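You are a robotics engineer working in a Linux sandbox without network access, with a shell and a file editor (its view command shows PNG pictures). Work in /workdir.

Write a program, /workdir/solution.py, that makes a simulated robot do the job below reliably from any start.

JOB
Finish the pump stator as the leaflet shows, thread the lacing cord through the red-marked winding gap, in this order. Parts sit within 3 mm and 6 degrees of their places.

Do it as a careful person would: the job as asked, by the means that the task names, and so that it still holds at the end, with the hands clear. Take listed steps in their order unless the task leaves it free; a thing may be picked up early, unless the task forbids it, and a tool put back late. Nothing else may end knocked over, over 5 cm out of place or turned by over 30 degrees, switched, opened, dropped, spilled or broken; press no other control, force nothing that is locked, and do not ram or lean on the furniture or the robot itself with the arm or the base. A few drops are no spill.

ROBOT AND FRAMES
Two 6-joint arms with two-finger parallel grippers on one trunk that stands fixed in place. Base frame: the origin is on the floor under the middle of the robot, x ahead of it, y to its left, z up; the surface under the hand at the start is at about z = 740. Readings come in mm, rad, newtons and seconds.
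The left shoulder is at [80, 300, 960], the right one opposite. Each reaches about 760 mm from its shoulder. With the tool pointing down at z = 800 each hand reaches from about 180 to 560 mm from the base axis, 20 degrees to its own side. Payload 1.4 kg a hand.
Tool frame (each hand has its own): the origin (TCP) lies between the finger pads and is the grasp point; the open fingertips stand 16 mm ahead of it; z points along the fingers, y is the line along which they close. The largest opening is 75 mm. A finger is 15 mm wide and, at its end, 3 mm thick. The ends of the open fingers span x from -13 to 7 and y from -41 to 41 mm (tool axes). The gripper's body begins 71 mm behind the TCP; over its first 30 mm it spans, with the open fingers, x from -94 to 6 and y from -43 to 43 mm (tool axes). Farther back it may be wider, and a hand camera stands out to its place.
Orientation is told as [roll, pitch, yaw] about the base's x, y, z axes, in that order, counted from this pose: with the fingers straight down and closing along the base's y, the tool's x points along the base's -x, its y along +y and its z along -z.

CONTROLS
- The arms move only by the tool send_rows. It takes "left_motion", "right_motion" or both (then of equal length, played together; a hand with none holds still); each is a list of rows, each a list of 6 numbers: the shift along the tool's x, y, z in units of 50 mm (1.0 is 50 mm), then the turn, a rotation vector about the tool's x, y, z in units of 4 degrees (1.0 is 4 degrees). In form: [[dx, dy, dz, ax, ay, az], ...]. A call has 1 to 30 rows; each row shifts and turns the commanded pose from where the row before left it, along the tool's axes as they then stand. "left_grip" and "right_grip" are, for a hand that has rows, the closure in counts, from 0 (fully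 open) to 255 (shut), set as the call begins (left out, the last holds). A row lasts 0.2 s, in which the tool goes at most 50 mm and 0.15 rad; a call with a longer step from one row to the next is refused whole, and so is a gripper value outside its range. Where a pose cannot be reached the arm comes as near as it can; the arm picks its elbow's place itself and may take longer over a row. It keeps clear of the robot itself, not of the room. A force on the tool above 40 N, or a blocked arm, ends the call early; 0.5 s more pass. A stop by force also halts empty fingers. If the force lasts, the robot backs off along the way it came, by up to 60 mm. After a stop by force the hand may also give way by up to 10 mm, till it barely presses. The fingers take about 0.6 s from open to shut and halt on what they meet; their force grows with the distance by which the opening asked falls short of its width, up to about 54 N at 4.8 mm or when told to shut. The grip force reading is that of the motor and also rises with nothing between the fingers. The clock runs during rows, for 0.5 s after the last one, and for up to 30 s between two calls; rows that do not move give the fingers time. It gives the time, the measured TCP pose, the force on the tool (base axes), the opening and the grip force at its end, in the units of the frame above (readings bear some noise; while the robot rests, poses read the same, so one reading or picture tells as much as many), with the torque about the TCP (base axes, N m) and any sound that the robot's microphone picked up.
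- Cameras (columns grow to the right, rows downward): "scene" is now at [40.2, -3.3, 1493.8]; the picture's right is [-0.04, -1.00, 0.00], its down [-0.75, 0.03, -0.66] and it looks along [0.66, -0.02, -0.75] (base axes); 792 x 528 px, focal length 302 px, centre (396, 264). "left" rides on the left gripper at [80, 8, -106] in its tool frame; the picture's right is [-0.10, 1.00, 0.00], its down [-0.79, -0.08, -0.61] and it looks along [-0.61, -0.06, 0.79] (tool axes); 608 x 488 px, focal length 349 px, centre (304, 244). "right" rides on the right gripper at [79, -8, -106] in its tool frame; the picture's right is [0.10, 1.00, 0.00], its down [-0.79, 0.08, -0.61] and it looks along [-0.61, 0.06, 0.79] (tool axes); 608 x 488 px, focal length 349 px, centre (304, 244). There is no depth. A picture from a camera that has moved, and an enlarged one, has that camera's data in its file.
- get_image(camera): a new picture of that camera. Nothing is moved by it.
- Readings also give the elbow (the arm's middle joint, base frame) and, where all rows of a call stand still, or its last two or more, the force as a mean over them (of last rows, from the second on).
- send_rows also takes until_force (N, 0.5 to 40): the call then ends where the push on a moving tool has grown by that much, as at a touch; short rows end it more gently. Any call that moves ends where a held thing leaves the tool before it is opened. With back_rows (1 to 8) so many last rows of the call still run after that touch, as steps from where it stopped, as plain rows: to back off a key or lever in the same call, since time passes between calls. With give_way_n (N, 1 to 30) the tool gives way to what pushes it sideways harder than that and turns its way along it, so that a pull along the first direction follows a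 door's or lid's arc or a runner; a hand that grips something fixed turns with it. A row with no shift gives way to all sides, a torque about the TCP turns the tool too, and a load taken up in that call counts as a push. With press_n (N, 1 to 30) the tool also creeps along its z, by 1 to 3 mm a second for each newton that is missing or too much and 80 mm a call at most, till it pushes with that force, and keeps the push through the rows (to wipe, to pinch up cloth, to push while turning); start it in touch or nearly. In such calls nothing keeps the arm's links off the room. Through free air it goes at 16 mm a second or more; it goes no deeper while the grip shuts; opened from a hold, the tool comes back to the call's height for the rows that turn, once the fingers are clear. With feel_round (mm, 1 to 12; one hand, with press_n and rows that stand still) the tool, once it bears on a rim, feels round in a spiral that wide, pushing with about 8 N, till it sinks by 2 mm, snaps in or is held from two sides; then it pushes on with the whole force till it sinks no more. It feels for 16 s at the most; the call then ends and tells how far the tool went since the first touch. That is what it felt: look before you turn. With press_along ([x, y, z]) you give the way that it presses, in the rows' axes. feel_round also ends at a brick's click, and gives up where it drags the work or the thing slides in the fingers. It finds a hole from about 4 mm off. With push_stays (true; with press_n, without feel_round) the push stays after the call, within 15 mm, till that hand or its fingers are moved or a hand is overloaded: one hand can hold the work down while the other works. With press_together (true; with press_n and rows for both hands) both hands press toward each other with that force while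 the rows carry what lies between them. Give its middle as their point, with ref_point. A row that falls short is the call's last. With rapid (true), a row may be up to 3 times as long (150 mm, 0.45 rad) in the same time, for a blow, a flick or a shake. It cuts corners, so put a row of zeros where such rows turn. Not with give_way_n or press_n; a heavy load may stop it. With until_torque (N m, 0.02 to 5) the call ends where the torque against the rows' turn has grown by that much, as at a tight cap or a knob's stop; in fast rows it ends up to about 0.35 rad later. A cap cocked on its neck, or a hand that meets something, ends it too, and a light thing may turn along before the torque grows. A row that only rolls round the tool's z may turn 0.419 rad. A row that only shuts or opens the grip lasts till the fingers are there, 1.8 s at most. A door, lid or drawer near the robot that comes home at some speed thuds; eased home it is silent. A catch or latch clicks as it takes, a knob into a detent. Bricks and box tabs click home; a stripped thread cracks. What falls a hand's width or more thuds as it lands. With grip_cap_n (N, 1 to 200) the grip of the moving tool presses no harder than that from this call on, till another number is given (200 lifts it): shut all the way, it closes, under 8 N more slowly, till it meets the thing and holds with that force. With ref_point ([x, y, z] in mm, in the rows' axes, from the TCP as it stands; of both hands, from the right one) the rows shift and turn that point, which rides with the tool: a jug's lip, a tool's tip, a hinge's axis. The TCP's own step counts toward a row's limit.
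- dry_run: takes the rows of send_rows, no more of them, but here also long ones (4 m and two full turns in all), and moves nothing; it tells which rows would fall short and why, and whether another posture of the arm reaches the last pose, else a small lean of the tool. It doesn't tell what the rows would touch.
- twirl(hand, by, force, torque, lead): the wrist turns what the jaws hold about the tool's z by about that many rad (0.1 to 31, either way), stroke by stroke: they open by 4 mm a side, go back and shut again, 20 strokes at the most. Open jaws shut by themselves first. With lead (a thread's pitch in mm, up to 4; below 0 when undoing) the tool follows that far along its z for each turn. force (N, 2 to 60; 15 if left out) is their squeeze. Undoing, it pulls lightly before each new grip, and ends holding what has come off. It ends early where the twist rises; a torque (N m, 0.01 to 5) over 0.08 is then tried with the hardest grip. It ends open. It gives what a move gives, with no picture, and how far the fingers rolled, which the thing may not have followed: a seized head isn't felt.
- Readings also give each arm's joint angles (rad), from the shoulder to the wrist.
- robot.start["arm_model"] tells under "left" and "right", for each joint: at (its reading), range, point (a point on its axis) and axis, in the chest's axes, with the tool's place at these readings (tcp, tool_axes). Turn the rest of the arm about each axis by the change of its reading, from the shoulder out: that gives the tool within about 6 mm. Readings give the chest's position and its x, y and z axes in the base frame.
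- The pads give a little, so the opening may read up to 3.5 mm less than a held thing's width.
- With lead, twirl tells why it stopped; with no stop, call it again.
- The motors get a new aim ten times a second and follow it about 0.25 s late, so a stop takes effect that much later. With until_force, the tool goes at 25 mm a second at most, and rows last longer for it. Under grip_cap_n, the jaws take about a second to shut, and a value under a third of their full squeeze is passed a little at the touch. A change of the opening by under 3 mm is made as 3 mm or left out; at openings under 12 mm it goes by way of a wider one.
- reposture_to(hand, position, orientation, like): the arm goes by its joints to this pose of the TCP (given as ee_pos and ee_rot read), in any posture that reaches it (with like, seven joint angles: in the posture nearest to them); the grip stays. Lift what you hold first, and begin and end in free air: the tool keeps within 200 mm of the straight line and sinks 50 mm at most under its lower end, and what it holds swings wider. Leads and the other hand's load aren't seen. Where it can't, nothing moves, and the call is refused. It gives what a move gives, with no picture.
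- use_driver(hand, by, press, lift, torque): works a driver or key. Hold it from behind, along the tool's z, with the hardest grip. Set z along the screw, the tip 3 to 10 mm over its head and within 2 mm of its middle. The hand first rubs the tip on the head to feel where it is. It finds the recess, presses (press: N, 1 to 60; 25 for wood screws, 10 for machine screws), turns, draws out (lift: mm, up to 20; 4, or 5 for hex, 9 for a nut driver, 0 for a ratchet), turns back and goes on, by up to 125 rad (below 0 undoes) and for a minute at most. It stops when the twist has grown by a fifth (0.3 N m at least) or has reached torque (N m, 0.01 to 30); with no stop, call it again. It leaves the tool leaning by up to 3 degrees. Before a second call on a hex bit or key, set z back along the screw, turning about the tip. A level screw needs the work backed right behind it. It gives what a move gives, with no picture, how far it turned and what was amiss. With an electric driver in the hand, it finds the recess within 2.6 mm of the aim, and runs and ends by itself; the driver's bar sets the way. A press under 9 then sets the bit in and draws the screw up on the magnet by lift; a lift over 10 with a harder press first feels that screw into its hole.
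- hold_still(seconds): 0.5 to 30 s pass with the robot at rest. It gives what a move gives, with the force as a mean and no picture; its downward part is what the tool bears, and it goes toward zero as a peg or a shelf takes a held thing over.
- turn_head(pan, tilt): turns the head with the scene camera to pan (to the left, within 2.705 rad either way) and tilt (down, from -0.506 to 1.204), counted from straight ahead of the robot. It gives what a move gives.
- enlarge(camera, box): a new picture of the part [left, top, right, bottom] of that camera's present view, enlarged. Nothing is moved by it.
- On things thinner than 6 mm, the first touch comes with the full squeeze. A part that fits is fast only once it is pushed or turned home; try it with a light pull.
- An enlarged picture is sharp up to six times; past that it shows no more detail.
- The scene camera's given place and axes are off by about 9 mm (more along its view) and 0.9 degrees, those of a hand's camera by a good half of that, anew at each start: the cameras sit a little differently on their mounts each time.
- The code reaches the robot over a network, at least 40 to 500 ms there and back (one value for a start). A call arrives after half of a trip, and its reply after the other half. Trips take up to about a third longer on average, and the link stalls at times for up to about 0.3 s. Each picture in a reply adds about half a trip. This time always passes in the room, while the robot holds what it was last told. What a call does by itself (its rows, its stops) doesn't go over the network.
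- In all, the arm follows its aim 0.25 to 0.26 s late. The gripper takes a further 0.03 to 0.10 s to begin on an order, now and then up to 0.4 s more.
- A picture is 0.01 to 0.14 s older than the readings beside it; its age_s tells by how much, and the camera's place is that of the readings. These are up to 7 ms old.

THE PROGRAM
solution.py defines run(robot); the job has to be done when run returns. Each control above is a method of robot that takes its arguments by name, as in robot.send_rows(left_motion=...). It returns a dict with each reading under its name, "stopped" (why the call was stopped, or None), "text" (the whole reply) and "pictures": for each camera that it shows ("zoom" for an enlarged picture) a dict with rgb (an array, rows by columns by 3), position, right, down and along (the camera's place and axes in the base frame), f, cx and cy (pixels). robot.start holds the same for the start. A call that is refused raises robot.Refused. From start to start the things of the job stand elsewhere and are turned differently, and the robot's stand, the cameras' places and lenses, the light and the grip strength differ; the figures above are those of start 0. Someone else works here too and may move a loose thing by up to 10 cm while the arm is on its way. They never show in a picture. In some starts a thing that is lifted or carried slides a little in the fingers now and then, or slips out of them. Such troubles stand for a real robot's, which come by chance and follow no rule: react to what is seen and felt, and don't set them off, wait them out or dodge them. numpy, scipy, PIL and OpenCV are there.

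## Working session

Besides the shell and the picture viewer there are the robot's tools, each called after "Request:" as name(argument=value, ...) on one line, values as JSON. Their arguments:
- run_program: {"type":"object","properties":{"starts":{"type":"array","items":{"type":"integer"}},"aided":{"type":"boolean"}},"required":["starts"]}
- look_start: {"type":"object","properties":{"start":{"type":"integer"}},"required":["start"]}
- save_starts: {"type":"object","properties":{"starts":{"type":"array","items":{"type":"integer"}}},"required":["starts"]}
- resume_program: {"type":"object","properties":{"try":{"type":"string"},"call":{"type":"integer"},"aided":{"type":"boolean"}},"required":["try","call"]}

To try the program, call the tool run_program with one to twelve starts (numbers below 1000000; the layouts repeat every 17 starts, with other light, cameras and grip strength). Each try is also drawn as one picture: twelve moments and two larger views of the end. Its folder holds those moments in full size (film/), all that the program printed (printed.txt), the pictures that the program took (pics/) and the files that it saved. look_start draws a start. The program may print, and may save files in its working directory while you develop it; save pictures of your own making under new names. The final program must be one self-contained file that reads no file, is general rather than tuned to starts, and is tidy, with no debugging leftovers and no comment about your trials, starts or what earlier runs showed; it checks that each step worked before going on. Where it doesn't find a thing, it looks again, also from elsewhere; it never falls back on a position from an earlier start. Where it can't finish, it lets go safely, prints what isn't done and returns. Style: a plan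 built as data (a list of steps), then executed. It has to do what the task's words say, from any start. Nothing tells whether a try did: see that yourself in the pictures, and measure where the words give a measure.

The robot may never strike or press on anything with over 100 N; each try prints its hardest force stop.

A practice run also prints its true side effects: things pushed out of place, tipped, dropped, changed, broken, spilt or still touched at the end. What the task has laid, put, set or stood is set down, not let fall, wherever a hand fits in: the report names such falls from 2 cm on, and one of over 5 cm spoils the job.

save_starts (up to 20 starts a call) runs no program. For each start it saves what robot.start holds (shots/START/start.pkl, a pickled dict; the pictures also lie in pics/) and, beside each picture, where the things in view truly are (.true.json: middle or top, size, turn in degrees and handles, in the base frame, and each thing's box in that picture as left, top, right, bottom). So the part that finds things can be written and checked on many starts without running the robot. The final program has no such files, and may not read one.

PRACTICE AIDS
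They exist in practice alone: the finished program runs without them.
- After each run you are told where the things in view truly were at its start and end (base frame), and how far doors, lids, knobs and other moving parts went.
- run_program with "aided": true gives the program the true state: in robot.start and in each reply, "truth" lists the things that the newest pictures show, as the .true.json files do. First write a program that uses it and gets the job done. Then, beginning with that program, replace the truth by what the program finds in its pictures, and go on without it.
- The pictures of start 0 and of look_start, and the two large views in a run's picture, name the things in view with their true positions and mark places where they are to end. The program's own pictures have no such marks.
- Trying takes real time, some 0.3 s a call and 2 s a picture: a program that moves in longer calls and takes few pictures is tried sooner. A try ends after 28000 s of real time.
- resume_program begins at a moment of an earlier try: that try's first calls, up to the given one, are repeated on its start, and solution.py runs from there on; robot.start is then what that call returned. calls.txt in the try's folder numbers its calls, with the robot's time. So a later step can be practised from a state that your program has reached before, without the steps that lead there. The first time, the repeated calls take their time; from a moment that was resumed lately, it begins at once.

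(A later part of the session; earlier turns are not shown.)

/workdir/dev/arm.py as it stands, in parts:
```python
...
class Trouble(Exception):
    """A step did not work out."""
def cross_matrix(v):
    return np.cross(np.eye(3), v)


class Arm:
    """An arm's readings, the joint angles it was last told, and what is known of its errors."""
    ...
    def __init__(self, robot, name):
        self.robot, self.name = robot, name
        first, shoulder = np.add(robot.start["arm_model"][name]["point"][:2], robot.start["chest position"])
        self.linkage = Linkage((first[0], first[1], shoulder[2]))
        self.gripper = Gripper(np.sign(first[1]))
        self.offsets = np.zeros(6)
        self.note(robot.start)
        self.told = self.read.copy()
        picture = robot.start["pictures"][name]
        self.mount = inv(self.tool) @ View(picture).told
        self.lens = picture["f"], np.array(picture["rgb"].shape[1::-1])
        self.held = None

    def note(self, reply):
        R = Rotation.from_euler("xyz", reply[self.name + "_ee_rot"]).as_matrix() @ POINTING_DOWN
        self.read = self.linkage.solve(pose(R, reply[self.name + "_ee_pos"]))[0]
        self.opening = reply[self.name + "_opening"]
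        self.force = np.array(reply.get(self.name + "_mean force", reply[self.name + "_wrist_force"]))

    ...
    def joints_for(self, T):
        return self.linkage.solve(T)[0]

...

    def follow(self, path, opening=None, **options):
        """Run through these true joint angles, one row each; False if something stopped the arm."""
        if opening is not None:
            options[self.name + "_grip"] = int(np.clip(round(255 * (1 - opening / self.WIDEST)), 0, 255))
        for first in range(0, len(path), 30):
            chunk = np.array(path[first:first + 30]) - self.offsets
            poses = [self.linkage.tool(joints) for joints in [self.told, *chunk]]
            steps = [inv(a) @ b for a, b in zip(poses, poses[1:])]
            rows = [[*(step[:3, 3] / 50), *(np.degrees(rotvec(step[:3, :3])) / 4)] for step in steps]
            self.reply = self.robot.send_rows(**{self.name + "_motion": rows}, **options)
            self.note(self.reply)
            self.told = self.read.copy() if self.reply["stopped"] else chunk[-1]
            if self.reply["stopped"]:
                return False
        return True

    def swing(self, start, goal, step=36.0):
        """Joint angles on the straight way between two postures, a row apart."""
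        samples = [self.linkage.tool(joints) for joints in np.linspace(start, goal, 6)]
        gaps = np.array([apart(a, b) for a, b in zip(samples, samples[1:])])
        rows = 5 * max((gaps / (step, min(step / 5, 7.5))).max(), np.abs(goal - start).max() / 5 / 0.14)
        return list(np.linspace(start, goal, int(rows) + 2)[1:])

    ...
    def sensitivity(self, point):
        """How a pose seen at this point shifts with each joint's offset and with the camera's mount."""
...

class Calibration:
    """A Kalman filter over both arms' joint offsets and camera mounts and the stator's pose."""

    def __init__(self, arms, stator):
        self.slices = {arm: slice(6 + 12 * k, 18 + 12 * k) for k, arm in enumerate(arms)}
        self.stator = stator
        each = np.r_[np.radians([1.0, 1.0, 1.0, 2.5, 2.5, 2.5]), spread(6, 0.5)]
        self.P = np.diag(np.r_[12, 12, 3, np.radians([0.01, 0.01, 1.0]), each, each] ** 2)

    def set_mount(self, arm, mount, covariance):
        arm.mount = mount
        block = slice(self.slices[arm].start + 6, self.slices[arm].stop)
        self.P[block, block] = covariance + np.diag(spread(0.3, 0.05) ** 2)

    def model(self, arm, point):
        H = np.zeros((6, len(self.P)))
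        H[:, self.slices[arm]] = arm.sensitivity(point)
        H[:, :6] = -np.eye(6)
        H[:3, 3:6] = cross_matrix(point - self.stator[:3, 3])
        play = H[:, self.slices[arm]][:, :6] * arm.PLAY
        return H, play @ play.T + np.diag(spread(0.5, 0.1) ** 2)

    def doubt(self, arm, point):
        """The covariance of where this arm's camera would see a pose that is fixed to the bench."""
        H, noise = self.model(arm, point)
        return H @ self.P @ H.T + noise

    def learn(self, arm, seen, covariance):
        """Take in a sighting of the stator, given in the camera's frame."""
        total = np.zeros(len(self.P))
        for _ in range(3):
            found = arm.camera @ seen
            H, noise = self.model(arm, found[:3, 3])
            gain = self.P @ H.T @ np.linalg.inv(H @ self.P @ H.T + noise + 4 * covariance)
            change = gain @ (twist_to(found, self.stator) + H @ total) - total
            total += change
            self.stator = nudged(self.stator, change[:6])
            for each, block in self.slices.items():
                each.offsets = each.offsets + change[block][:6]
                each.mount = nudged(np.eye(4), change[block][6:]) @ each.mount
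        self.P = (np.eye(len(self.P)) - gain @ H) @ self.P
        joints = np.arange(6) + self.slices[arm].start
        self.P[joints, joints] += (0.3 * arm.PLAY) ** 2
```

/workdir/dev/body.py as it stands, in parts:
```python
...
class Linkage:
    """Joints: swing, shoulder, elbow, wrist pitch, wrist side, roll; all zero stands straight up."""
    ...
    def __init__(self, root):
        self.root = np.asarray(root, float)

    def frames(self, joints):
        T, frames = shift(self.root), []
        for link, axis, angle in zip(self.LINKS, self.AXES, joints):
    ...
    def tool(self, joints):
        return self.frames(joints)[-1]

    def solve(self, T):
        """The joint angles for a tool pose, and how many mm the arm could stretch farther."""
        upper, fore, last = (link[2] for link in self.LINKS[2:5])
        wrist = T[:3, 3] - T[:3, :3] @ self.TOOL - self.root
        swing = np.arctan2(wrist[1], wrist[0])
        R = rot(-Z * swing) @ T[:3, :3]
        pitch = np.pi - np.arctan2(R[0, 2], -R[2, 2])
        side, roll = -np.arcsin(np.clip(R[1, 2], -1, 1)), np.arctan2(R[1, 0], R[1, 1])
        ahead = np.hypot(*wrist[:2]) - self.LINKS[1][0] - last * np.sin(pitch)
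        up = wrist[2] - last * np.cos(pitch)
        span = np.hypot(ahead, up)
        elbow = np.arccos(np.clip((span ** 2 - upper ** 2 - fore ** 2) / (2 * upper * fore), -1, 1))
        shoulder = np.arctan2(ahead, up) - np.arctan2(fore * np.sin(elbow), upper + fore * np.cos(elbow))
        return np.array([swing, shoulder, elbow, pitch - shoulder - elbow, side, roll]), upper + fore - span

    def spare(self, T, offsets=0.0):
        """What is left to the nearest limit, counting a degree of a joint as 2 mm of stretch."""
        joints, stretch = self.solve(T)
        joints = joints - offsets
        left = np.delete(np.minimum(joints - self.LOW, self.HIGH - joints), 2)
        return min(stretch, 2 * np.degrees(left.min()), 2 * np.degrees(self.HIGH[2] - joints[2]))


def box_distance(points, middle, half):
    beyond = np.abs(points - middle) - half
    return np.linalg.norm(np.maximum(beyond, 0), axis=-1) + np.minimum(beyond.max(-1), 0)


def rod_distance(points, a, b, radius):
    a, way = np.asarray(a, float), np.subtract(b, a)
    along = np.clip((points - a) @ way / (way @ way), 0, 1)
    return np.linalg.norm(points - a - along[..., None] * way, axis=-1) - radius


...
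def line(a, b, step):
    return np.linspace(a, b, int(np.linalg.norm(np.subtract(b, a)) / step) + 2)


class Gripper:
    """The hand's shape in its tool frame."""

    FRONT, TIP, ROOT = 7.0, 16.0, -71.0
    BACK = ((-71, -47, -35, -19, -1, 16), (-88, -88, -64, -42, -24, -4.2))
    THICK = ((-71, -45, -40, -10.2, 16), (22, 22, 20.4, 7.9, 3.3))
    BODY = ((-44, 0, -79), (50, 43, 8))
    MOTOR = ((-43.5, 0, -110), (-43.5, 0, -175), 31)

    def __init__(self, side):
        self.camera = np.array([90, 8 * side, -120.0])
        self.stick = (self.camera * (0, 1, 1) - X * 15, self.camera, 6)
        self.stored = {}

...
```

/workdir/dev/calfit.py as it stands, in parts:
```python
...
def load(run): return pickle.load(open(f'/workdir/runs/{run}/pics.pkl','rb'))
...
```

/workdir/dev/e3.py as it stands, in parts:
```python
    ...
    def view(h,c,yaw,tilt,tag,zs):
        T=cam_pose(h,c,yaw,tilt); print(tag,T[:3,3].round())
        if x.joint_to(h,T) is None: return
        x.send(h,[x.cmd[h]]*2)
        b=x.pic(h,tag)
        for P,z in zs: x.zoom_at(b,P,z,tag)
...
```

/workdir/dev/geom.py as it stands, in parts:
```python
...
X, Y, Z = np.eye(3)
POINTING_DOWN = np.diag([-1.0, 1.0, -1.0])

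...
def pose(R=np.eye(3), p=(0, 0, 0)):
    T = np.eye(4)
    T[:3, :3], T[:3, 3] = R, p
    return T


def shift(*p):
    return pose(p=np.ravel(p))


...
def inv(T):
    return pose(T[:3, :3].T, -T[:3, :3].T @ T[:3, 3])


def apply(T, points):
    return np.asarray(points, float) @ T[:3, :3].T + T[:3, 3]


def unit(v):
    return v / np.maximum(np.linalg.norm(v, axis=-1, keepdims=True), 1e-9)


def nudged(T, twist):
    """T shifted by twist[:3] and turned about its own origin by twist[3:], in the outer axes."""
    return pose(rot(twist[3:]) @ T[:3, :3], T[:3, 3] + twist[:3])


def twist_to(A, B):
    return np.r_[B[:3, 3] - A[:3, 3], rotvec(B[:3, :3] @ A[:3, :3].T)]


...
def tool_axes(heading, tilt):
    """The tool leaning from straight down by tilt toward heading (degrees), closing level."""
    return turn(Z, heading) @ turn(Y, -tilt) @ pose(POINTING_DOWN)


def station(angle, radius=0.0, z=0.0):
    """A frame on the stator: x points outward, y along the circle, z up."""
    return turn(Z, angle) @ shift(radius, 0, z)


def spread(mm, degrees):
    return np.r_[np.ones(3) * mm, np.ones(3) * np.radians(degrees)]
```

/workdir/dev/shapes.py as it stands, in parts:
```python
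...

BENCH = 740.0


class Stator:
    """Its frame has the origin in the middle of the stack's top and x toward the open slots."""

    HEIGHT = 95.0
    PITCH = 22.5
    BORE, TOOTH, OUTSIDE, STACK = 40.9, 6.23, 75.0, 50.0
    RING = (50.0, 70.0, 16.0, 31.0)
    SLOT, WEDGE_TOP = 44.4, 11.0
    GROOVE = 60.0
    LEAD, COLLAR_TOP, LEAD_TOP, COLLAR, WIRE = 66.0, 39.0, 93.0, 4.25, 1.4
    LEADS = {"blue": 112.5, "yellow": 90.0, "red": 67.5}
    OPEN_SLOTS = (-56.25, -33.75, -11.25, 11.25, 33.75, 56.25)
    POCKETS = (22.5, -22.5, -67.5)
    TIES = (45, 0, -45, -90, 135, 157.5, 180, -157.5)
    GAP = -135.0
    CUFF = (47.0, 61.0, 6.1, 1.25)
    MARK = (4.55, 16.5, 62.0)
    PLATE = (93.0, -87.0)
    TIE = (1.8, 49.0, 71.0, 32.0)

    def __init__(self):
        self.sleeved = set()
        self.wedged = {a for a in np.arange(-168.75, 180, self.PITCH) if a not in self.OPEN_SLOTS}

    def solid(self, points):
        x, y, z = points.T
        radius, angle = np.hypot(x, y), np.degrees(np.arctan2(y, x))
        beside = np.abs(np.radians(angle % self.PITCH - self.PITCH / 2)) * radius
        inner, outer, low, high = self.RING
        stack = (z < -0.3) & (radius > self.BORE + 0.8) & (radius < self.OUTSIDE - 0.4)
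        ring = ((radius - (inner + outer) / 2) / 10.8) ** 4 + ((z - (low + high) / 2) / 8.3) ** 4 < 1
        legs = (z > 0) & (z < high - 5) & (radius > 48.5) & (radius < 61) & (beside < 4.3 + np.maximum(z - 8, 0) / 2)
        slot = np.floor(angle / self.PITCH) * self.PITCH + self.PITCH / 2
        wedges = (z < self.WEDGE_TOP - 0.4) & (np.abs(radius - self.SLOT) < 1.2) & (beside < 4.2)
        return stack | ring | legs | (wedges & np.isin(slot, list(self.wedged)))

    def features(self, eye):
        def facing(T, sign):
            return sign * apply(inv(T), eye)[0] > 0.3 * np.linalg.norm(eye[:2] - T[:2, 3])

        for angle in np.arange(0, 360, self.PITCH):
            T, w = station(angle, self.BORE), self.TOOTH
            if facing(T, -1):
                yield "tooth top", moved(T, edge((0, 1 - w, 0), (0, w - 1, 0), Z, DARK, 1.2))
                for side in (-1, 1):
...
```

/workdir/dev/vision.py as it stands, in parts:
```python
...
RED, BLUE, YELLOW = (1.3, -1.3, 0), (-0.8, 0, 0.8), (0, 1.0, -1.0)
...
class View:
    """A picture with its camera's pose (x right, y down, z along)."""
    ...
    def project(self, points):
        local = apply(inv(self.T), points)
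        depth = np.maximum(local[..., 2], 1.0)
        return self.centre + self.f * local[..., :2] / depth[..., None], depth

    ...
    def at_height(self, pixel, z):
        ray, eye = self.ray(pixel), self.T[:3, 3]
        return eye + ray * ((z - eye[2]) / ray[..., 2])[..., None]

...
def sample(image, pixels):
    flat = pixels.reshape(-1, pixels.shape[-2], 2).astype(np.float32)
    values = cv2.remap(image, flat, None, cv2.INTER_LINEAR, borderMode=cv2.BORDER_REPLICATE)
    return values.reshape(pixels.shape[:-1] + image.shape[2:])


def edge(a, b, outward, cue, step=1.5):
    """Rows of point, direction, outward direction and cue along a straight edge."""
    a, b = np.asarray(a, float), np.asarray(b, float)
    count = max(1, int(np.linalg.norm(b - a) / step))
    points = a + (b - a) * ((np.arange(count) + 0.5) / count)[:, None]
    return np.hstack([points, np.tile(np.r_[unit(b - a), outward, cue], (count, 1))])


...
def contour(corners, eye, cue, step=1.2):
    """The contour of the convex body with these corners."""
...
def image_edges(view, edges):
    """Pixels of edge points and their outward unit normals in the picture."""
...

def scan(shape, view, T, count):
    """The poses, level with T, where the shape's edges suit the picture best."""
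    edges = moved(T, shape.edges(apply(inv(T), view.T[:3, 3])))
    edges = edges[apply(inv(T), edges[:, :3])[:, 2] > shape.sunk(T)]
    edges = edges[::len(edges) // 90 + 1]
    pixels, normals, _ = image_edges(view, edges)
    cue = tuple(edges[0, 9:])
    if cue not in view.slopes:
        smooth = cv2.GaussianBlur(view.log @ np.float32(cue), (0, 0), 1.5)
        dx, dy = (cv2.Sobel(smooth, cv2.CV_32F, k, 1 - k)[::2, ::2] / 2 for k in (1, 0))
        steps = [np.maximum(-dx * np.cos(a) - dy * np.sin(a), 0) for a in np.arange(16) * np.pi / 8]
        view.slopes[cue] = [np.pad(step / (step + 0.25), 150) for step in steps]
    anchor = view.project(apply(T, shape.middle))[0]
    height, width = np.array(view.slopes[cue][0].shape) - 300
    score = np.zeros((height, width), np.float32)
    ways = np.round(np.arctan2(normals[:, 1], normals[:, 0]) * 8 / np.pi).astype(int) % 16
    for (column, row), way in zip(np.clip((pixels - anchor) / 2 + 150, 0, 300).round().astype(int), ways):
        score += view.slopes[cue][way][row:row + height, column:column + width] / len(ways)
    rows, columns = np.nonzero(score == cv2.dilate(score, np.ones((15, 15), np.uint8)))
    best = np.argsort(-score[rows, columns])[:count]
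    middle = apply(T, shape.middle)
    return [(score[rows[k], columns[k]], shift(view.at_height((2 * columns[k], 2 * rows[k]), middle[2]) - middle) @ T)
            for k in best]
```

View /tmp/s.png

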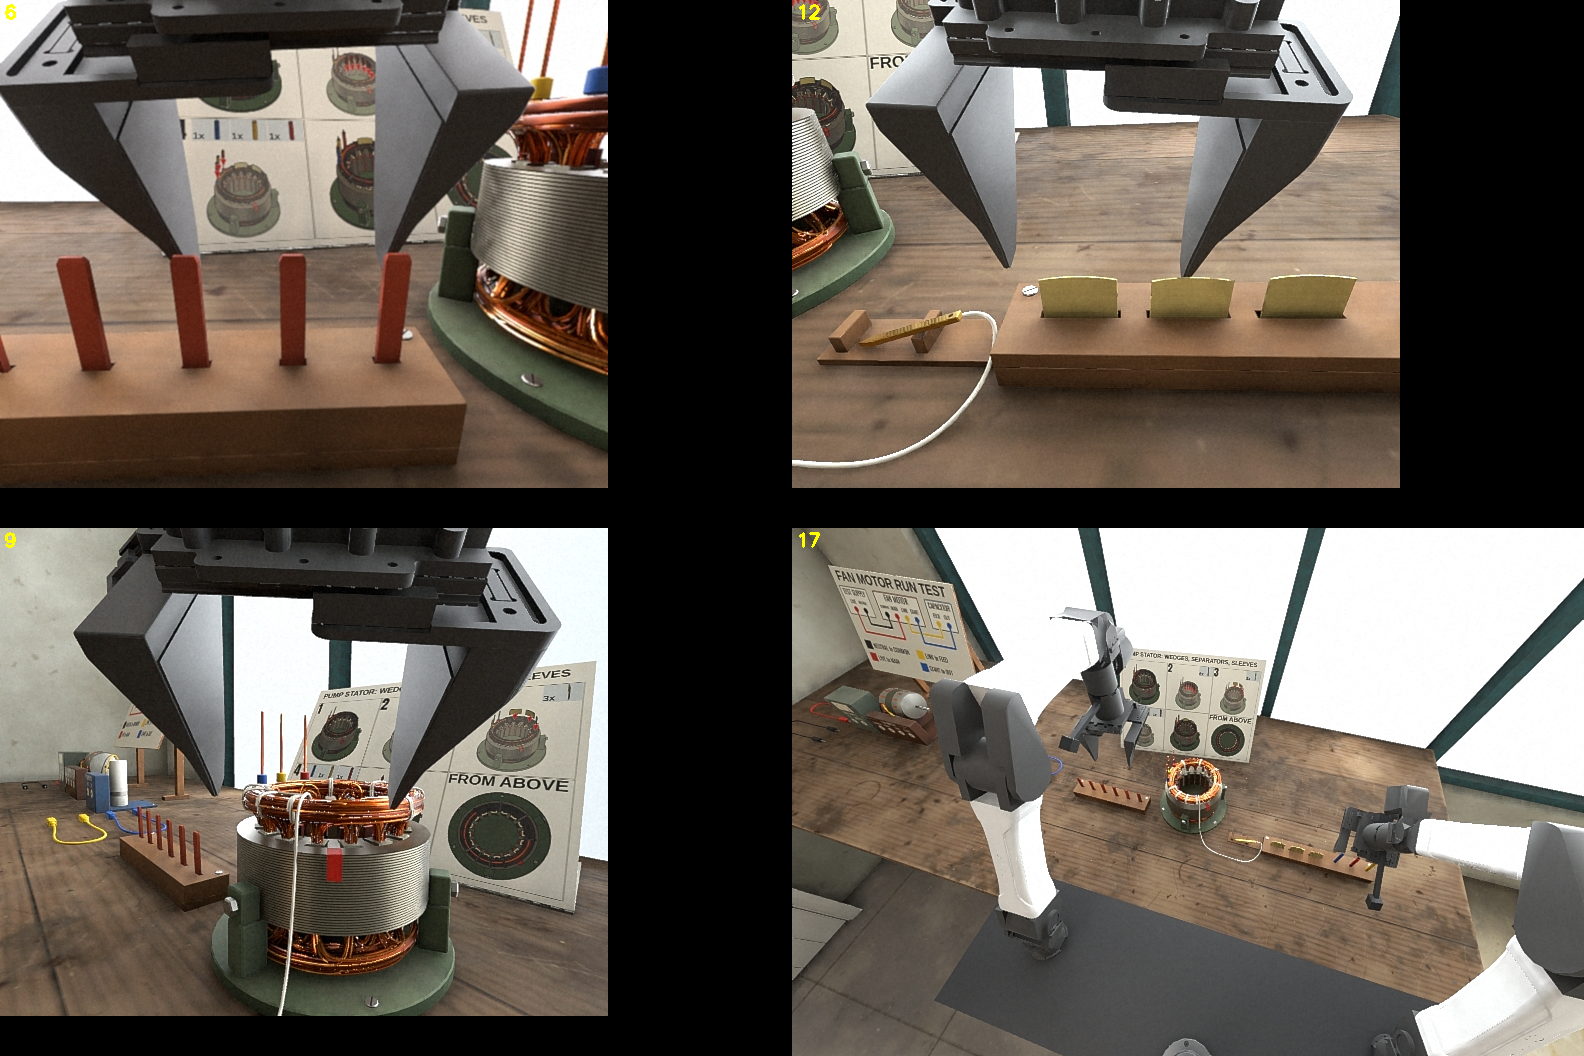

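```bash
cd /workdir; python3 - <<'E'
s=open('/workdir/dev/body.py').read()
s=s.replace('''        self.root = np.asarray(root, float)

    def frames(self, joints):
        T, frames = shift(self.root), []''','''        self.root = root

    def frames(self, joints):
        T, frames = self.root, []''')
s=s.replace('''        wrist = T[:3, 3] - T[:3, :3] @ self.TOOL - self.root
''','''        T = inv(self.root) @ T
        wrist = T[:3, 3] - T[:3, :3] @ self.TOOL
''')
# move the distance helpers to geom
a=s.index('def box_distance'); b=s.index('class Gripper:')
helpers=s[a:b]; s=s[:a]+s[b:]
open('/workdir/dev/body.py','w').write(s)
g=open('/workdir/dev/geom.py').read()
open('/workdir/dev/geom.py','w').write(g+'\n\n'+helpers.rstrip()+'\n')
s=open('/workdir/dev/arm.py').read()
s=s.replace('''        self.linkage = Linkage((first[0], first[1], shoulder[2]))
''','''        self.on_base = Linkage(shift(first[0], first[1], shoulder[2]))
        self.linkage = Linkage(self.on_base.root)
''').replace("self.read = self.linkage.solve(pose(R","self.read = self.on_base.solve(pose(R")
a=s.index('class Calibration:')
s=s[:a]+'''class Calibration:
    """A Kalman filter over the robot's place at the stator, its joint offsets and its camera mounts."""

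    def __init__(self, arms):
        self.slices = {arm: slice(6 + 12 * k, 18 + 12 * k) for k, arm in enumerate(arms)}
        each = np.r_[np.radians([1.0, 1.0, 1.0, 2.5, 2.5, 2.5]), spread(6, 0.5)]
        self.P = np.diag(np.r_[12, 12, 3, np.radians([0.01, 0.01, 1.0]), each, each] ** 2)

    def move_base(self, T):
        for arm in self.slices:
            arm.linkage.root = T @ arm.linkage.root

    def set_mount(self, arm, mount, covariance):
        arm.mount = mount
        block = slice(self.slices[arm].start + 6, self.slices[arm].stop)
        self.P[block, block] = covariance + np.diag(spread(0.3, 0.05) ** 2)

    def model(self, arm, point):
        H = np.zeros((6, len(self.P)))
        H[:, self.slices[arm]] = arm.sensitivity(point)
        H[:, :6] = np.eye(6)
        H[:3, 3:6] = -cross_matrix(point)
        play = H[:, self.slices[arm]][:, :6] * arm.PLAY
        return H, play @ play.T + np.diag(spread(0.5, 0.1) ** 2)

    def doubt(self, arm, point):
        """The covariance of where this arm's camera would see a pose that is fixed to the bench."""
        H, noise = self.model(arm, point)
        return H @ self.P @ H.T + noise

    def learn(self, arm, seen, covariance):
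        """Take in a sighting of the stator, given in the camera's frame."""
        total = np.zeros(len(self.P))
        for _ in range(3):
            found = arm.camera @ seen
            H, noise = self.model(arm, found[:3, 3])
            gain = self.P @ H.T @ np.linalg.inv(H @ self.P @ H.T + noise + 4 * covariance)
            change = gain @ (twist_to(found, HERE) + H @ total) - total
            total += change
            self.move_base(nudged(HERE, change[:6]))
            for each, block in self.slices.items():
                each.offsets = each.offsets + change[block][:6]
                each.mount = nudged(HERE, change[block][6:]) @ each.mount
        self.P = (np.eye(len(self.P)) - gain @ H) @ self.P
        joints = np.arange(6) + self.slices[arm].start
        self.P[joints, joints] += (0.3 * arm.PLAY) ** 2
'''
open('/workdir/dev/arm.py','w').write(s)
s=open('/workdir/dev/geom.py').read()
s=s.replace("POINTING_DOWN =","HERE = np.eye(4)\nPOINTING_DOWN =")
open('/workdir/dev/geom.py','w').write(s)
s=open('/workdir/dev/vision.py').read()
a=s.index('def scan(')
s=s[:a]+'''def scan(view, edges, middle, count):
    """The scores and level shifts with which these edges suit the picture best."""
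    edges = edges[::len(edges) // 90 + 1]
    pixels, normals, _ = image_edges(view, edges)
    cue = tuple(edges[0, 9:])
    if cue not in view.slopes:
        smooth = cv2.GaussianBlur(view.log @ np.float32(cue), (0, 0), 1.5)
        dx, dy = (cv2.Sobel(smooth, cv2.CV_32F, k, 1 - k)[::2, ::2] / 2 for k in (1, 0))
        steps = [np.maximum(-dx * np.cos(a) - dy * np.sin(a), 0) for a in np.arange(16) * np.pi / 8]
        view.slopes[cue] = [np.pad(step / (step + 0.25), 150) for step in steps]
    height, width = np.array(view.slopes[cue][0].shape) - 300
    score = np.zeros((height, width), np.float32)
    ways = np.round(np.arctan2(normals[:, 1], normals[:, 0]) * 8 / np.pi).astype(int) % 16
    corners = np.clip((pixels - view.project(middle)[0]) / 2 + 150, 0, 300).round().astype(int)
    for (column, row), way in zip(corners, ways):
        score += view.slopes[cue][way][row:row + height, column:column + width] / len(ways)
    rows, columns = np.nonzero(score == cv2.dilate(score, np.ones((15, 15), np.uint8)))
    return [(score[rows[k], columns[k]], view.at_height((2 * columns[k], 2 * rows[k]), middle[2]) - middle)
            for k in np.argsort(-score[rows, columns])[:count]]
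'''
open('/workdir/dev/vision.py','w').write(s)
s=open('/workdir/dev/shapes.py').read()
s=s.replace("BENCH = 740.0\n","BENCH = -95.0\n").replace("    HEIGHT = 95.0\n","")
s=s.replace('''    def features(self, eye):''','''    def distance(self, points):
        flat = np.c_[np.hypot(points[:, 0], points[:, 1]), points[:, 2]]
        found = [box_distance(flat, (58, -45), (17, 45)), box_distance(flat, (60, 23.5), (6.5, 4)) - 4.5,
                 box_distance(flat, (54, 8), (7, 8)), box_distance(flat, (47, -91), (47, 4))]
        found += [box_distance(apply(inv(station(angle)), points), (85, 0, -58), (12, 10, 35)) for angle in self.POSTS]
        for angle in self.LEADS.values():
            foot = station(angle, self.LEAD)[:3, 3]
            found.append(rod_distance(points, foot + Z * 31, foot + Z * (self.LEAD_TOP - 1.5), 1.5))
            found.append(rod_distance(points, foot + Z * 31, foot + Z * 36, self.COLLAR))
        found.append(np.where(np.isin(self.slot_of(points), list(self.wedged)),
                              box_distance(flat, (self.SLOT, 0), (1.6, self.WEDGE_TOP)), np.inf))
        return np.min(found, 0)

    def slot_of(self, points):
        return (np.degrees(np.arctan2(points[:, 1], points[:, 0])) // self.PITCH + 0.5) * self.PITCH

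    def features(self, eye):''')
s=s.replace('''        slot = np.floor(angle / self.PITCH) * self.PITCH + self.PITCH / 2
''','').replace("np.isin(slot, list(self.wedged))","np.isin(self.slot_of(points), list(self.wedged))")
s=s.replace("    PLATE = (93.0, -87.0)\n","    POSTS = (180, 60, -60)\n")
s=s.replace('''        self.sleeved = set()
''','''        self.spots = np.vstack([line(station(angle, self.LEAD, 36)[:3, 3], station(angle, self.LEAD, 92)[:3, 3], 3)
                                for angle in self.LEADS.values()])
        self.sleeved = set()
''')
s+='''

def level_ring(half, z):
    return np.array([(x * half[0], y * half[1], z) for x in (-1, 1) for y in (-1, 1)])


class Part:
    """A loose part. Its frame has the origin at the end that goes in first, and z along its length."""

    def __init__(self, T):
        self.T = T
        self.middle = Z * self.LENGTH / 2
        self.half = np.r_[self.HALF, self.LENGTH / 2]
        self.spots = np.vstack([line(corner, corner + Z * self.LENGTH, 4) for corner in level_ring(self.HALF, 0)])

    def edges(self, eye):
        return contour(self.CORNERS, eye, self.CUE)

    def distance(self, points):
        return box_distance(points, self.middle, self.half)

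    @property
    def centre(self):
        return apply(self.T, self.middle)


class Wedge(Part):
    NAME, CUE, HALF, LENGTH = "slot wedge", RED, (1.5, 4.5), 62.0
    FOOT, RACK = 8.0, 28.0
    CORNERS = np.vstack([level_ring((1, 3.5), 0), level_ring(HALF, 2), level_ring(HALF, 60), level_ring((1, 3.5), 62)])


class Sleeve(Part):
    HALF, LENGTH = (4.0, 4.0), 45.0
    FOOT, RACK = 20.0, 20.0
    CORNERS = np.array([station(angle, radius, z)[:3, 3] for angle in range(0, 360, 15)
                        for radius, z in ((3.6, 0), (4.02, 0.4), (4.02, 44.6), (3.6, 45))])

    def distance(self, points):
        return box_distance(np.c_[np.hypot(points[:, 0], points[:, 1]), points[:, 2]], (0, 22.5), (4, 22.5))


class BlueSleeve(Sleeve):
    NAME, CUE, COLOUR = "blue sleeve", BLUE, "blue"


class YellowSleeve(Sleeve):
    NAME, CUE, COLOUR = "yellow sleeve", YELLOW, "yellow"


class RedSleeve(Sleeve):
    NAME, CUE, COLOUR = "red sleeve", RED, "red"


class Separator(Part):
    """A thin sheet, bent round a centre that lies on its -x."""

    NAME, CUE, HALF, LENGTH = "phase separator", (-1.0, 2.0, -1.0), (0.5, 17.0), 28.0
    FOOT, RACK = 12.0, 20.0
    RADIUS, SPAN = 60.0, 16.3

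    def __init__(self, T):
        super().__init__(T)
        self.spots = np.array([self.on_sheet(angle, z) for angle in np.linspace(-self.SPAN, self.SPAN, 9)
                               for z in np.linspace(0, self.LENGTH, 6)])

    def on_sheet(self, angle, z, out=0.0):
        return station(angle, self.RADIUS + out, z)[:3, 3] - X * self.RADIUS

    def edges(self, eye):
        rows = []
        angles = np.linspace(-self.SPAN, self.SPAN, 9)
        for z, up in ((0, -1), (self.LENGTH, 1)):
            for a, b in zip(angles, angles[1:]):
                normal, sight = station((a + b) / 2)[:3, 0], unit(eye - self.on_sheet((a + b) / 2, z))
                if abs(normal @ sight) > 0.1:
                    out = -self.HALF[0] * np.sign(normal @ sight) * np.sign(sight[2] * up)
                    rows.append(edge(self.on_sheet(a, z, out), self.on_sheet(b, z, out), Z * up, self.CUE, 1.2))
        for side in (-1, 1):
            normal, along = station(side * self.SPAN)[:3, :2].T * [[1], [side]]
            sight = unit(eye - self.on_sheet(side * self.SPAN, 14))
            out = -self.HALF[0] * np.sign(normal @ sight) * np.sign(along @ sight)
            ends = [self.on_sheet(side * self.SPAN, z, out) for z in (0, self.LENGTH)]
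            rows.append(edge(*ends, along, self.CUE, 1.2))
        return np.vstack(rows)

    def distance(self, points):
        x, y, z = (points + X * self.RADIUS).T
        return box_distance(np.c_[np.hypot(x, y) - self.RADIUS, np.arctan2(y, x) * self.RADIUS, z], self.middle, self.half)


class Bodkin(Part):
    NAME, CUE, HALF, LENGTH = "lacing bodkin", YELLOW, (1.5, 2.5), 58.0
    CORNERS = np.vstack([level_ring((0.6, 0.6), 0), level_ring(HALF, 7), level_ring(HALF, 57), level_ring((1, 2), 58)])
'''
open('/workdir/dev/shapes.py','w').write(s)
E
cat > dev/bench.py <<'E'
from arm import *

# ---------------------------------------------------------------- the bench: what stands where, and ways round it


class Bench:
    """Everything is told in the stator's frame."""

    WALL = 125.0
    PARKED = np.radians([35, 5, 88, 87, 0, 0])

    def __init__(self, robot):
        self.robot = robot
        self.arms = [Arm(robot, "left"), Arm(robot, "right")]
        self.calibration = Calibration(self.arms)
        self.stator = Stator()
        self.parts, self.racks = [], []
        self.chance = np.random.default_rng(0)

    def other(self, arm):
        return self.arms[1 - self.arms.index(arm)]

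    def parked(self, arm):
        return self.PARKED * (arm.gripper.side, 1, 1, 1, 1, 1)

    def standing(self, without=()):
        return [part for part in self.parts if part not in without and all(arm.held is not part for arm in self.arms)]

    def distance(self, points, without=()):
        """From each point to the nearest thing on the bench, as far as that is under 40 mm."""
        found = np.minimum(points[:, 2] - BENCH, self.WALL - points[:, 0])
        things = [(self.stator.distance, HERE, (0, 0, 0), (97, 97, 95))] if self.stator not in without else []
        things += [(part.distance, part.T, part.middle, part.half + 2) for part in self.standing(without)]
        things += [(None, HERE, *rack) for rack in self.racks]
        low, high = points.min(0) - 40, points.max(0) + 40
        for measure, T, middle, half in things:
            centre, reach = apply(T, middle), np.abs(T[:3, :3]) @ half
            if (centre + reach > low).all() and (centre - reach < high).all():
                near = (np.abs(points - centre) < reach + 40).all(1)
                local = apply(inv(T), points[near])
                found[near] = np.minimum(found[near], measure(local) if measure else box_distance(local, middle, half))
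        return np.minimum(found, 40)

    def clearance(self, arm, joints, opening=None, without=(), carrying=True):
        """The least gap between this arm, in this posture, and the things on the bench."""
        opening = arm.opening if opening is None else opening
        T, balls = arm.balls(joints, opening, carrying)
        gap = (self.distance(balls[:, :3], without) - balls[:, 3]).min()
        spots = np.vstack([self.stator.spots] + [apply(part.T, part.spots) for part in self.standing(without)
                                                 if np.linalg.norm(part.centre - T[:3, 3]) < 200])
        return min(gap, arm.gripper.distance(apply(inv(T), spots), opening).min() - 1.5)

    def elbow_room(self, arm, joints, others=None, openings=None):
        """The least gap between the two arms."""
        other = self.other(arm)
        sides = list(zip((arm, other), (joints, other.joints if others is None else others),
                         openings or (arm.opening, other.opening)))
        gaps = []
        for first, second in (sides, sides[::-1]):
            balls = first[0].balls(*first[1:], carrying=openings is None)[1]
            gaps.append((second[0].distance(balls[:, :3], *second[1:]) - balls[:, 3]).min())
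        return min(gaps)

    def free(self, arm, path, gap, room):
        return all(self.clearance(arm, joints) > gap and self.elbow_room(arm, joints) > room
                   for joints in path[len(path) // 2::-1] + path[len(path) // 2 + 1:])

    def raised(self, arm, joints, lift, back):
        T = shift(Z * lift) @ arm.linkage.tool(joints) @ shift(-Z * back)
        return arm.joints_for(T) if arm.spare(T) > 0 else joints

    def route(self, arm, goal):
        """A short clear way by the joints from where the arm is told to be to the goal."""
        start = arm.told + arm.offsets
        gap = min(14, 0.7 * min(self.clearance(arm, start), self.clearance(arm, goal)) - 0.5)
        room = min(25, 0.7 * min(self.elbow_room(arm, start), self.elbow_room(arm, goal)) - 0.5)
        detours = ((0, 0), (50, 0), (25, 50), (110, 20), (70, 110), (190, 50), (0, 70), (150, 160))
        heads, tails = ([self.raised(arm, end, *detour) for detour in detours] for end in (start, goal))
        ways = [[start, head, tail, goal] for head in heads for tail in tails]
        ways += [[start, head, self.parked(arm), tail, goal] for head in heads for tail in tails]
        known = {}
        for way in sorted(ways, key=lambda way: np.abs(np.diff(way, axis=0) * (3, 3, 2, 1, 1, 0.5)).max(1).sum()):
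            legs = [(a, b) for a, b in zip(way, way[1:]) if np.abs(a - b).max() > 1e-6]
            for a, b in legs:
                key = a.tobytes() + b.tobytes()
                if key not in known:
                    known[key] = self.free(arm, arm.swing(a, b, 12), gap, room)
                if not known[key]:
                    break
            else:
                return [joints for a, b in legs for joints in arm.swing(a, b) + [b]][:-1]
        return None

    def travel(self, arm, goal, opening=None):
        """Take the arm to these joint angles, sending the other arm aside if it is in the way."""
        other = self.other(arm)
        path = self.route(arm, goal) if self.elbow_room(arm, goal) > 8 else None
        if path is None and np.abs(other.joints - self.parked(other)).max() > 0.1:
            self.travel(other, self.parked(other))
            path = self.route(arm, goal)
        if path is None:
            raise Trouble(f"no clear way for the {arm.name} arm")
        if not arm.follow(path or [goal], opening):
            raise Trouble(f"the {arm.name} arm was stopped: {arm.reply['stopped']}")
E
python3 - <<'E'
s=open('/workdir/dev/arm.py').read()
s=s.replace('''    def follow(self, path''','''    def limbs(self, joints):
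        frames = self.linkage.frames(joints)
        elbow, wrist, hand = (frames[k][:3, 3] for k in (2, 3, 4))
        return frames[-1], [(elbow, wrist, 38), (wrist, hand, 52)]

    def balls(self, joints, opening, carrying=True):
        """The tool's pose, and rows of centre and radius that cover forearm, hand and load."""
        T, limbs = self.limbs(joints)
        hand = self.gripper.balls(opening)
        rows = [np.c_[apply(T, hand[:, :3]), hand[:, 3]]]
        rows += [np.insert(line(a, b, 25), 3, radius, 1) for a, b, radius in limbs]
        if self.held and carrying:
            rows.append(np.insert(apply(T @ self.in_hand, self.held.spots), 3, 0, 1))
        return T, np.vstack(rows)

    def distance(self, points, joints, opening):
        T, limbs = self.limbs(joints)
        found = np.min([rod_distance(points, *limb) for limb in limbs], 0)
        local = apply(inv(T), points)
        rough = np.linalg.norm(local - (0, 0, -70), axis=1) - 140
        near = rough < 30
        rough[near] = self.gripper.distance(local[near], opening)
        return np.minimum(found, rough)

    def follow(self, path''').replace("        self.held = None\n","        self.held, self.in_hand = None, None\n")
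open('/workdir/dev/arm.py','w').write(s)
s=open('/workdir/dev/body.py').read()
s=s.replace("        self.camera = np.array([90, 8 * side, -120.0])","        self.side = side\n        self.camera = np.array([90, 8 * side, -120.0])")
open('/workdir/dev/body.py','w').write(s)
E
cat > /tmp/t.py <<'E'
from bench import *
import pickle,time
np.set_printoptions(precision=2,suppress=True,linewidth=160)
class R: pass
r=R(); r.start=pickle.load(open('/workdir/shots/0/start.pkl','rb'))
b=Bench(r); 
for a in b.arms: print(a.tool[:3,3],np.degrees(a.read),a.linkage.tool(b.parked(a)))
b.calibration.move_base(shift(-600,-50,-835))
a=b.arms[0]
t=time.time(); print(b.clearance(a,a.joints),time.time()-t)
t=time.time(); print(b.clearance(a,a.joints),time.time()-t)
t=time.time(); print(b.elbow_room(a,a.joints),time.time()-t)
t=time.time(); print(b.elbow_room(a,a.joints),time.time()-t)
g=a.joints_for(station(-11,44,75)@tool_axes(0,55))
t=time.time(); p=b.route(a,g); print(len(p),time.time()-t,b.clearance(a,g))
# copper finder
for s in range(17):
    st=pickle.load(open(f'/workdir/shots/{s}/start.pkl','rb')); v=View(st['pictures']['scene'])
    xs,ys=np.arange(330,800,4.),np.arange(-400,401,4.)
    G=np.stack(np.meshgrid(xs,ys,[860.],indexing='ij'),-1)[:,:,0]
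    c=sample(v.log,v.project(G)[0])@np.float32((1,0,-1))
    rr=np.hypot(*np.meshgrid(np.arange(-25,26),np.arange(-25,26)))*4
    k1=(abs(rr-60)<9)*1.; k2=((rr<35)|((rr>80)&(rr<98)))*1.
    sc=cv2.filter2D(c,-1,k1/k1.sum()-k2/k2.sum())
    pk=np.argwhere(sc==cv2.dilate(sc,np.ones((25,25),np.uint8))); pk=sorted(pk,key=lambda p:-sc[tuple(p)])[:2]
    print(s,[(G[tuple(p)][:2],round(float(sc[tuple(p)]),2)) for p in pk])
E
dev/py /tmp/t.py
```

```text
[399.  302.2 882.6] [ 0.28 27.04 79.5  73.28 -0.17  0.17] [[ -0.82  -0.57   0.   265.9 ]
 [ -0.57   0.82   0.   444.08]
 [ -0.     0.    -1.   969.2 ]
 [  0.     0.     0.     1.  ]]
[ 399.  -301.6  883.1] [-0.14 26.96 79.5  73.31  0.23 -0.02] [[  -0.82    0.57    0.    265.9 ]
 [   0.57    0.82   -0.   -444.28]
 [  -0.      0.     -1.    969.2 ]
 [   0.      0.      0.      1.  ]]
-12.0 0.003443479537963867
-12.0 0.0005543231964111328
403.8263051230032 0.0045795440673828125
403.8263051230032 0.0013430118560791016Traceback (most recent call last):
  File "/tmp/t.py", line 15, in <module>
    t=time.time(); p=b.route(a,g); print(len(p),time.time()-t,b.clearance(a,g))
                                         ~~~^^^
TypeError: object of type 'NoneType' has no len()
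```

```bash
cd /workdir; python3 - <<'E'
s=open('/workdir/dev/bench.py').read()
a=s.index('    def distance(self, points, without=()):'); b=s.index('    def clearance(')
s=s[:a]+'''    def gap(self, balls, without=()):
        """From these balls to the nearest thing on the bench, as far as that is under 30 mm."""
        points, radii = balls[:, :3], balls[:, 3]
        gap = min(30, (np.minimum(points[:, 2] - BENCH, self.WALL - points[:, 0]) - radii).min())
        things = [(self.stator.distance, HERE, np.zeros(3), (97, 97, 95))] if self.stator not in without else []
        things += [(part.distance, part.T, part.middle, part.half + 2) for part in self.standing(without)]
        things += [(None, HERE, *rack) for rack in self.racks]
        for measure, T, middle, half in things:
            near = (np.abs(points - apply(T, middle)) - np.abs(T[:3, :3]) @ half).max(1) < gap + radii
            if near.any():
                local = apply(inv(T), points[near])
                gap = min(gap, ((measure(local) if measure else box_distance(local, middle, half)) - radii[near]).min())
        return gap

'''+s[b:]
s=s.replace("gap = (self.distance(balls[:, :3], without) - balls[:, 3]).min()","gap = self.gap(balls, without)")
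open('/workdir/dev/bench.py','w').write(s)
E
dev/py /tmp/t.py
```

```text
[399.  302.2 882.6] [ 0.28 27.04 79.5  73.28 -0.17  0.17] [[ -0.82  -0.57   0.   265.9 ]
 [ -0.57   0.82   0.   444.08]
 [ -0.     0.    -1.   969.2 ]
 [  0.     0.     0.     1.  ]]
[ 399.  -301.6  883.1] [-0.14 26.96 79.5  73.31  0.23 -0.02] [[  -0.82    0.57    0.    265.9 ]
 [   0.57    0.82   -0.   -444.28]
 [  -0.      0.     -1.    969.2 ]
 [   0.      0.      0.      1.  ]]
30 0.003369569778442383
30 0.0005512237548828125
403.8263051230032 0.0040760040283203125
403.8263051230032 0.0012934207916259766
17 0.9648349285125732 6.7028258640792036
0 [(array([590.,  56.]), 0.54), (array([506., 220.]), 0.13)]
1 [(array([534.,  40.]), 0.47), (array([ 442., -276.]), 0.16)]
2 [(array([554.,  -8.]), 0.42), (array([ 454., -272.]), 0.13)]
3 [(array([562.,  -8.]), 0.26), (array([502.,  -4.]), 0.12)]
4 [(array([542.,  52.]), 0.6), (array([522., -52.]), 0.14)]
5 [(array([546.,  28.]), 0.64), (array([ 442., -292.]), 0.18)]
6 [(array([546., 104.]), 0.46), (array([654., 124.]), 0.16)]
7 [(array([498., 152.]), 0.44), (array([582., 232.]), 0.16)]
8 [(array([590.,  -8.]), 0.36), (array([702.,   0.]), 0.15)]
9 [(array([526.,  36.]), 0.6), (array([ 430., -292.]), 0.17)]
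10 [(array([554., -48.]), 0.67), (array([654., -12.]), 0.14)]
11 [(array([578., -52.]), 0.45), (array([498., 192.]), 0.1)]
12 [(array([562.,  92.]), 0.65), (array([646., 164.]), 0.17)]
13 [(array([534.,  44.]), 0.26), (array([646.,  64.]), 0.15)]
14 [(array([602.,   4.]), 0.21), (array([526.,  -8.]), 0.16)]
15 [(array([534.,  44.]), 0.55), (array([ 438., -288.]), 0.13)]
16 [(array([478., 148.]), 0.44), (array([330., 308.]), 0.19)]
```

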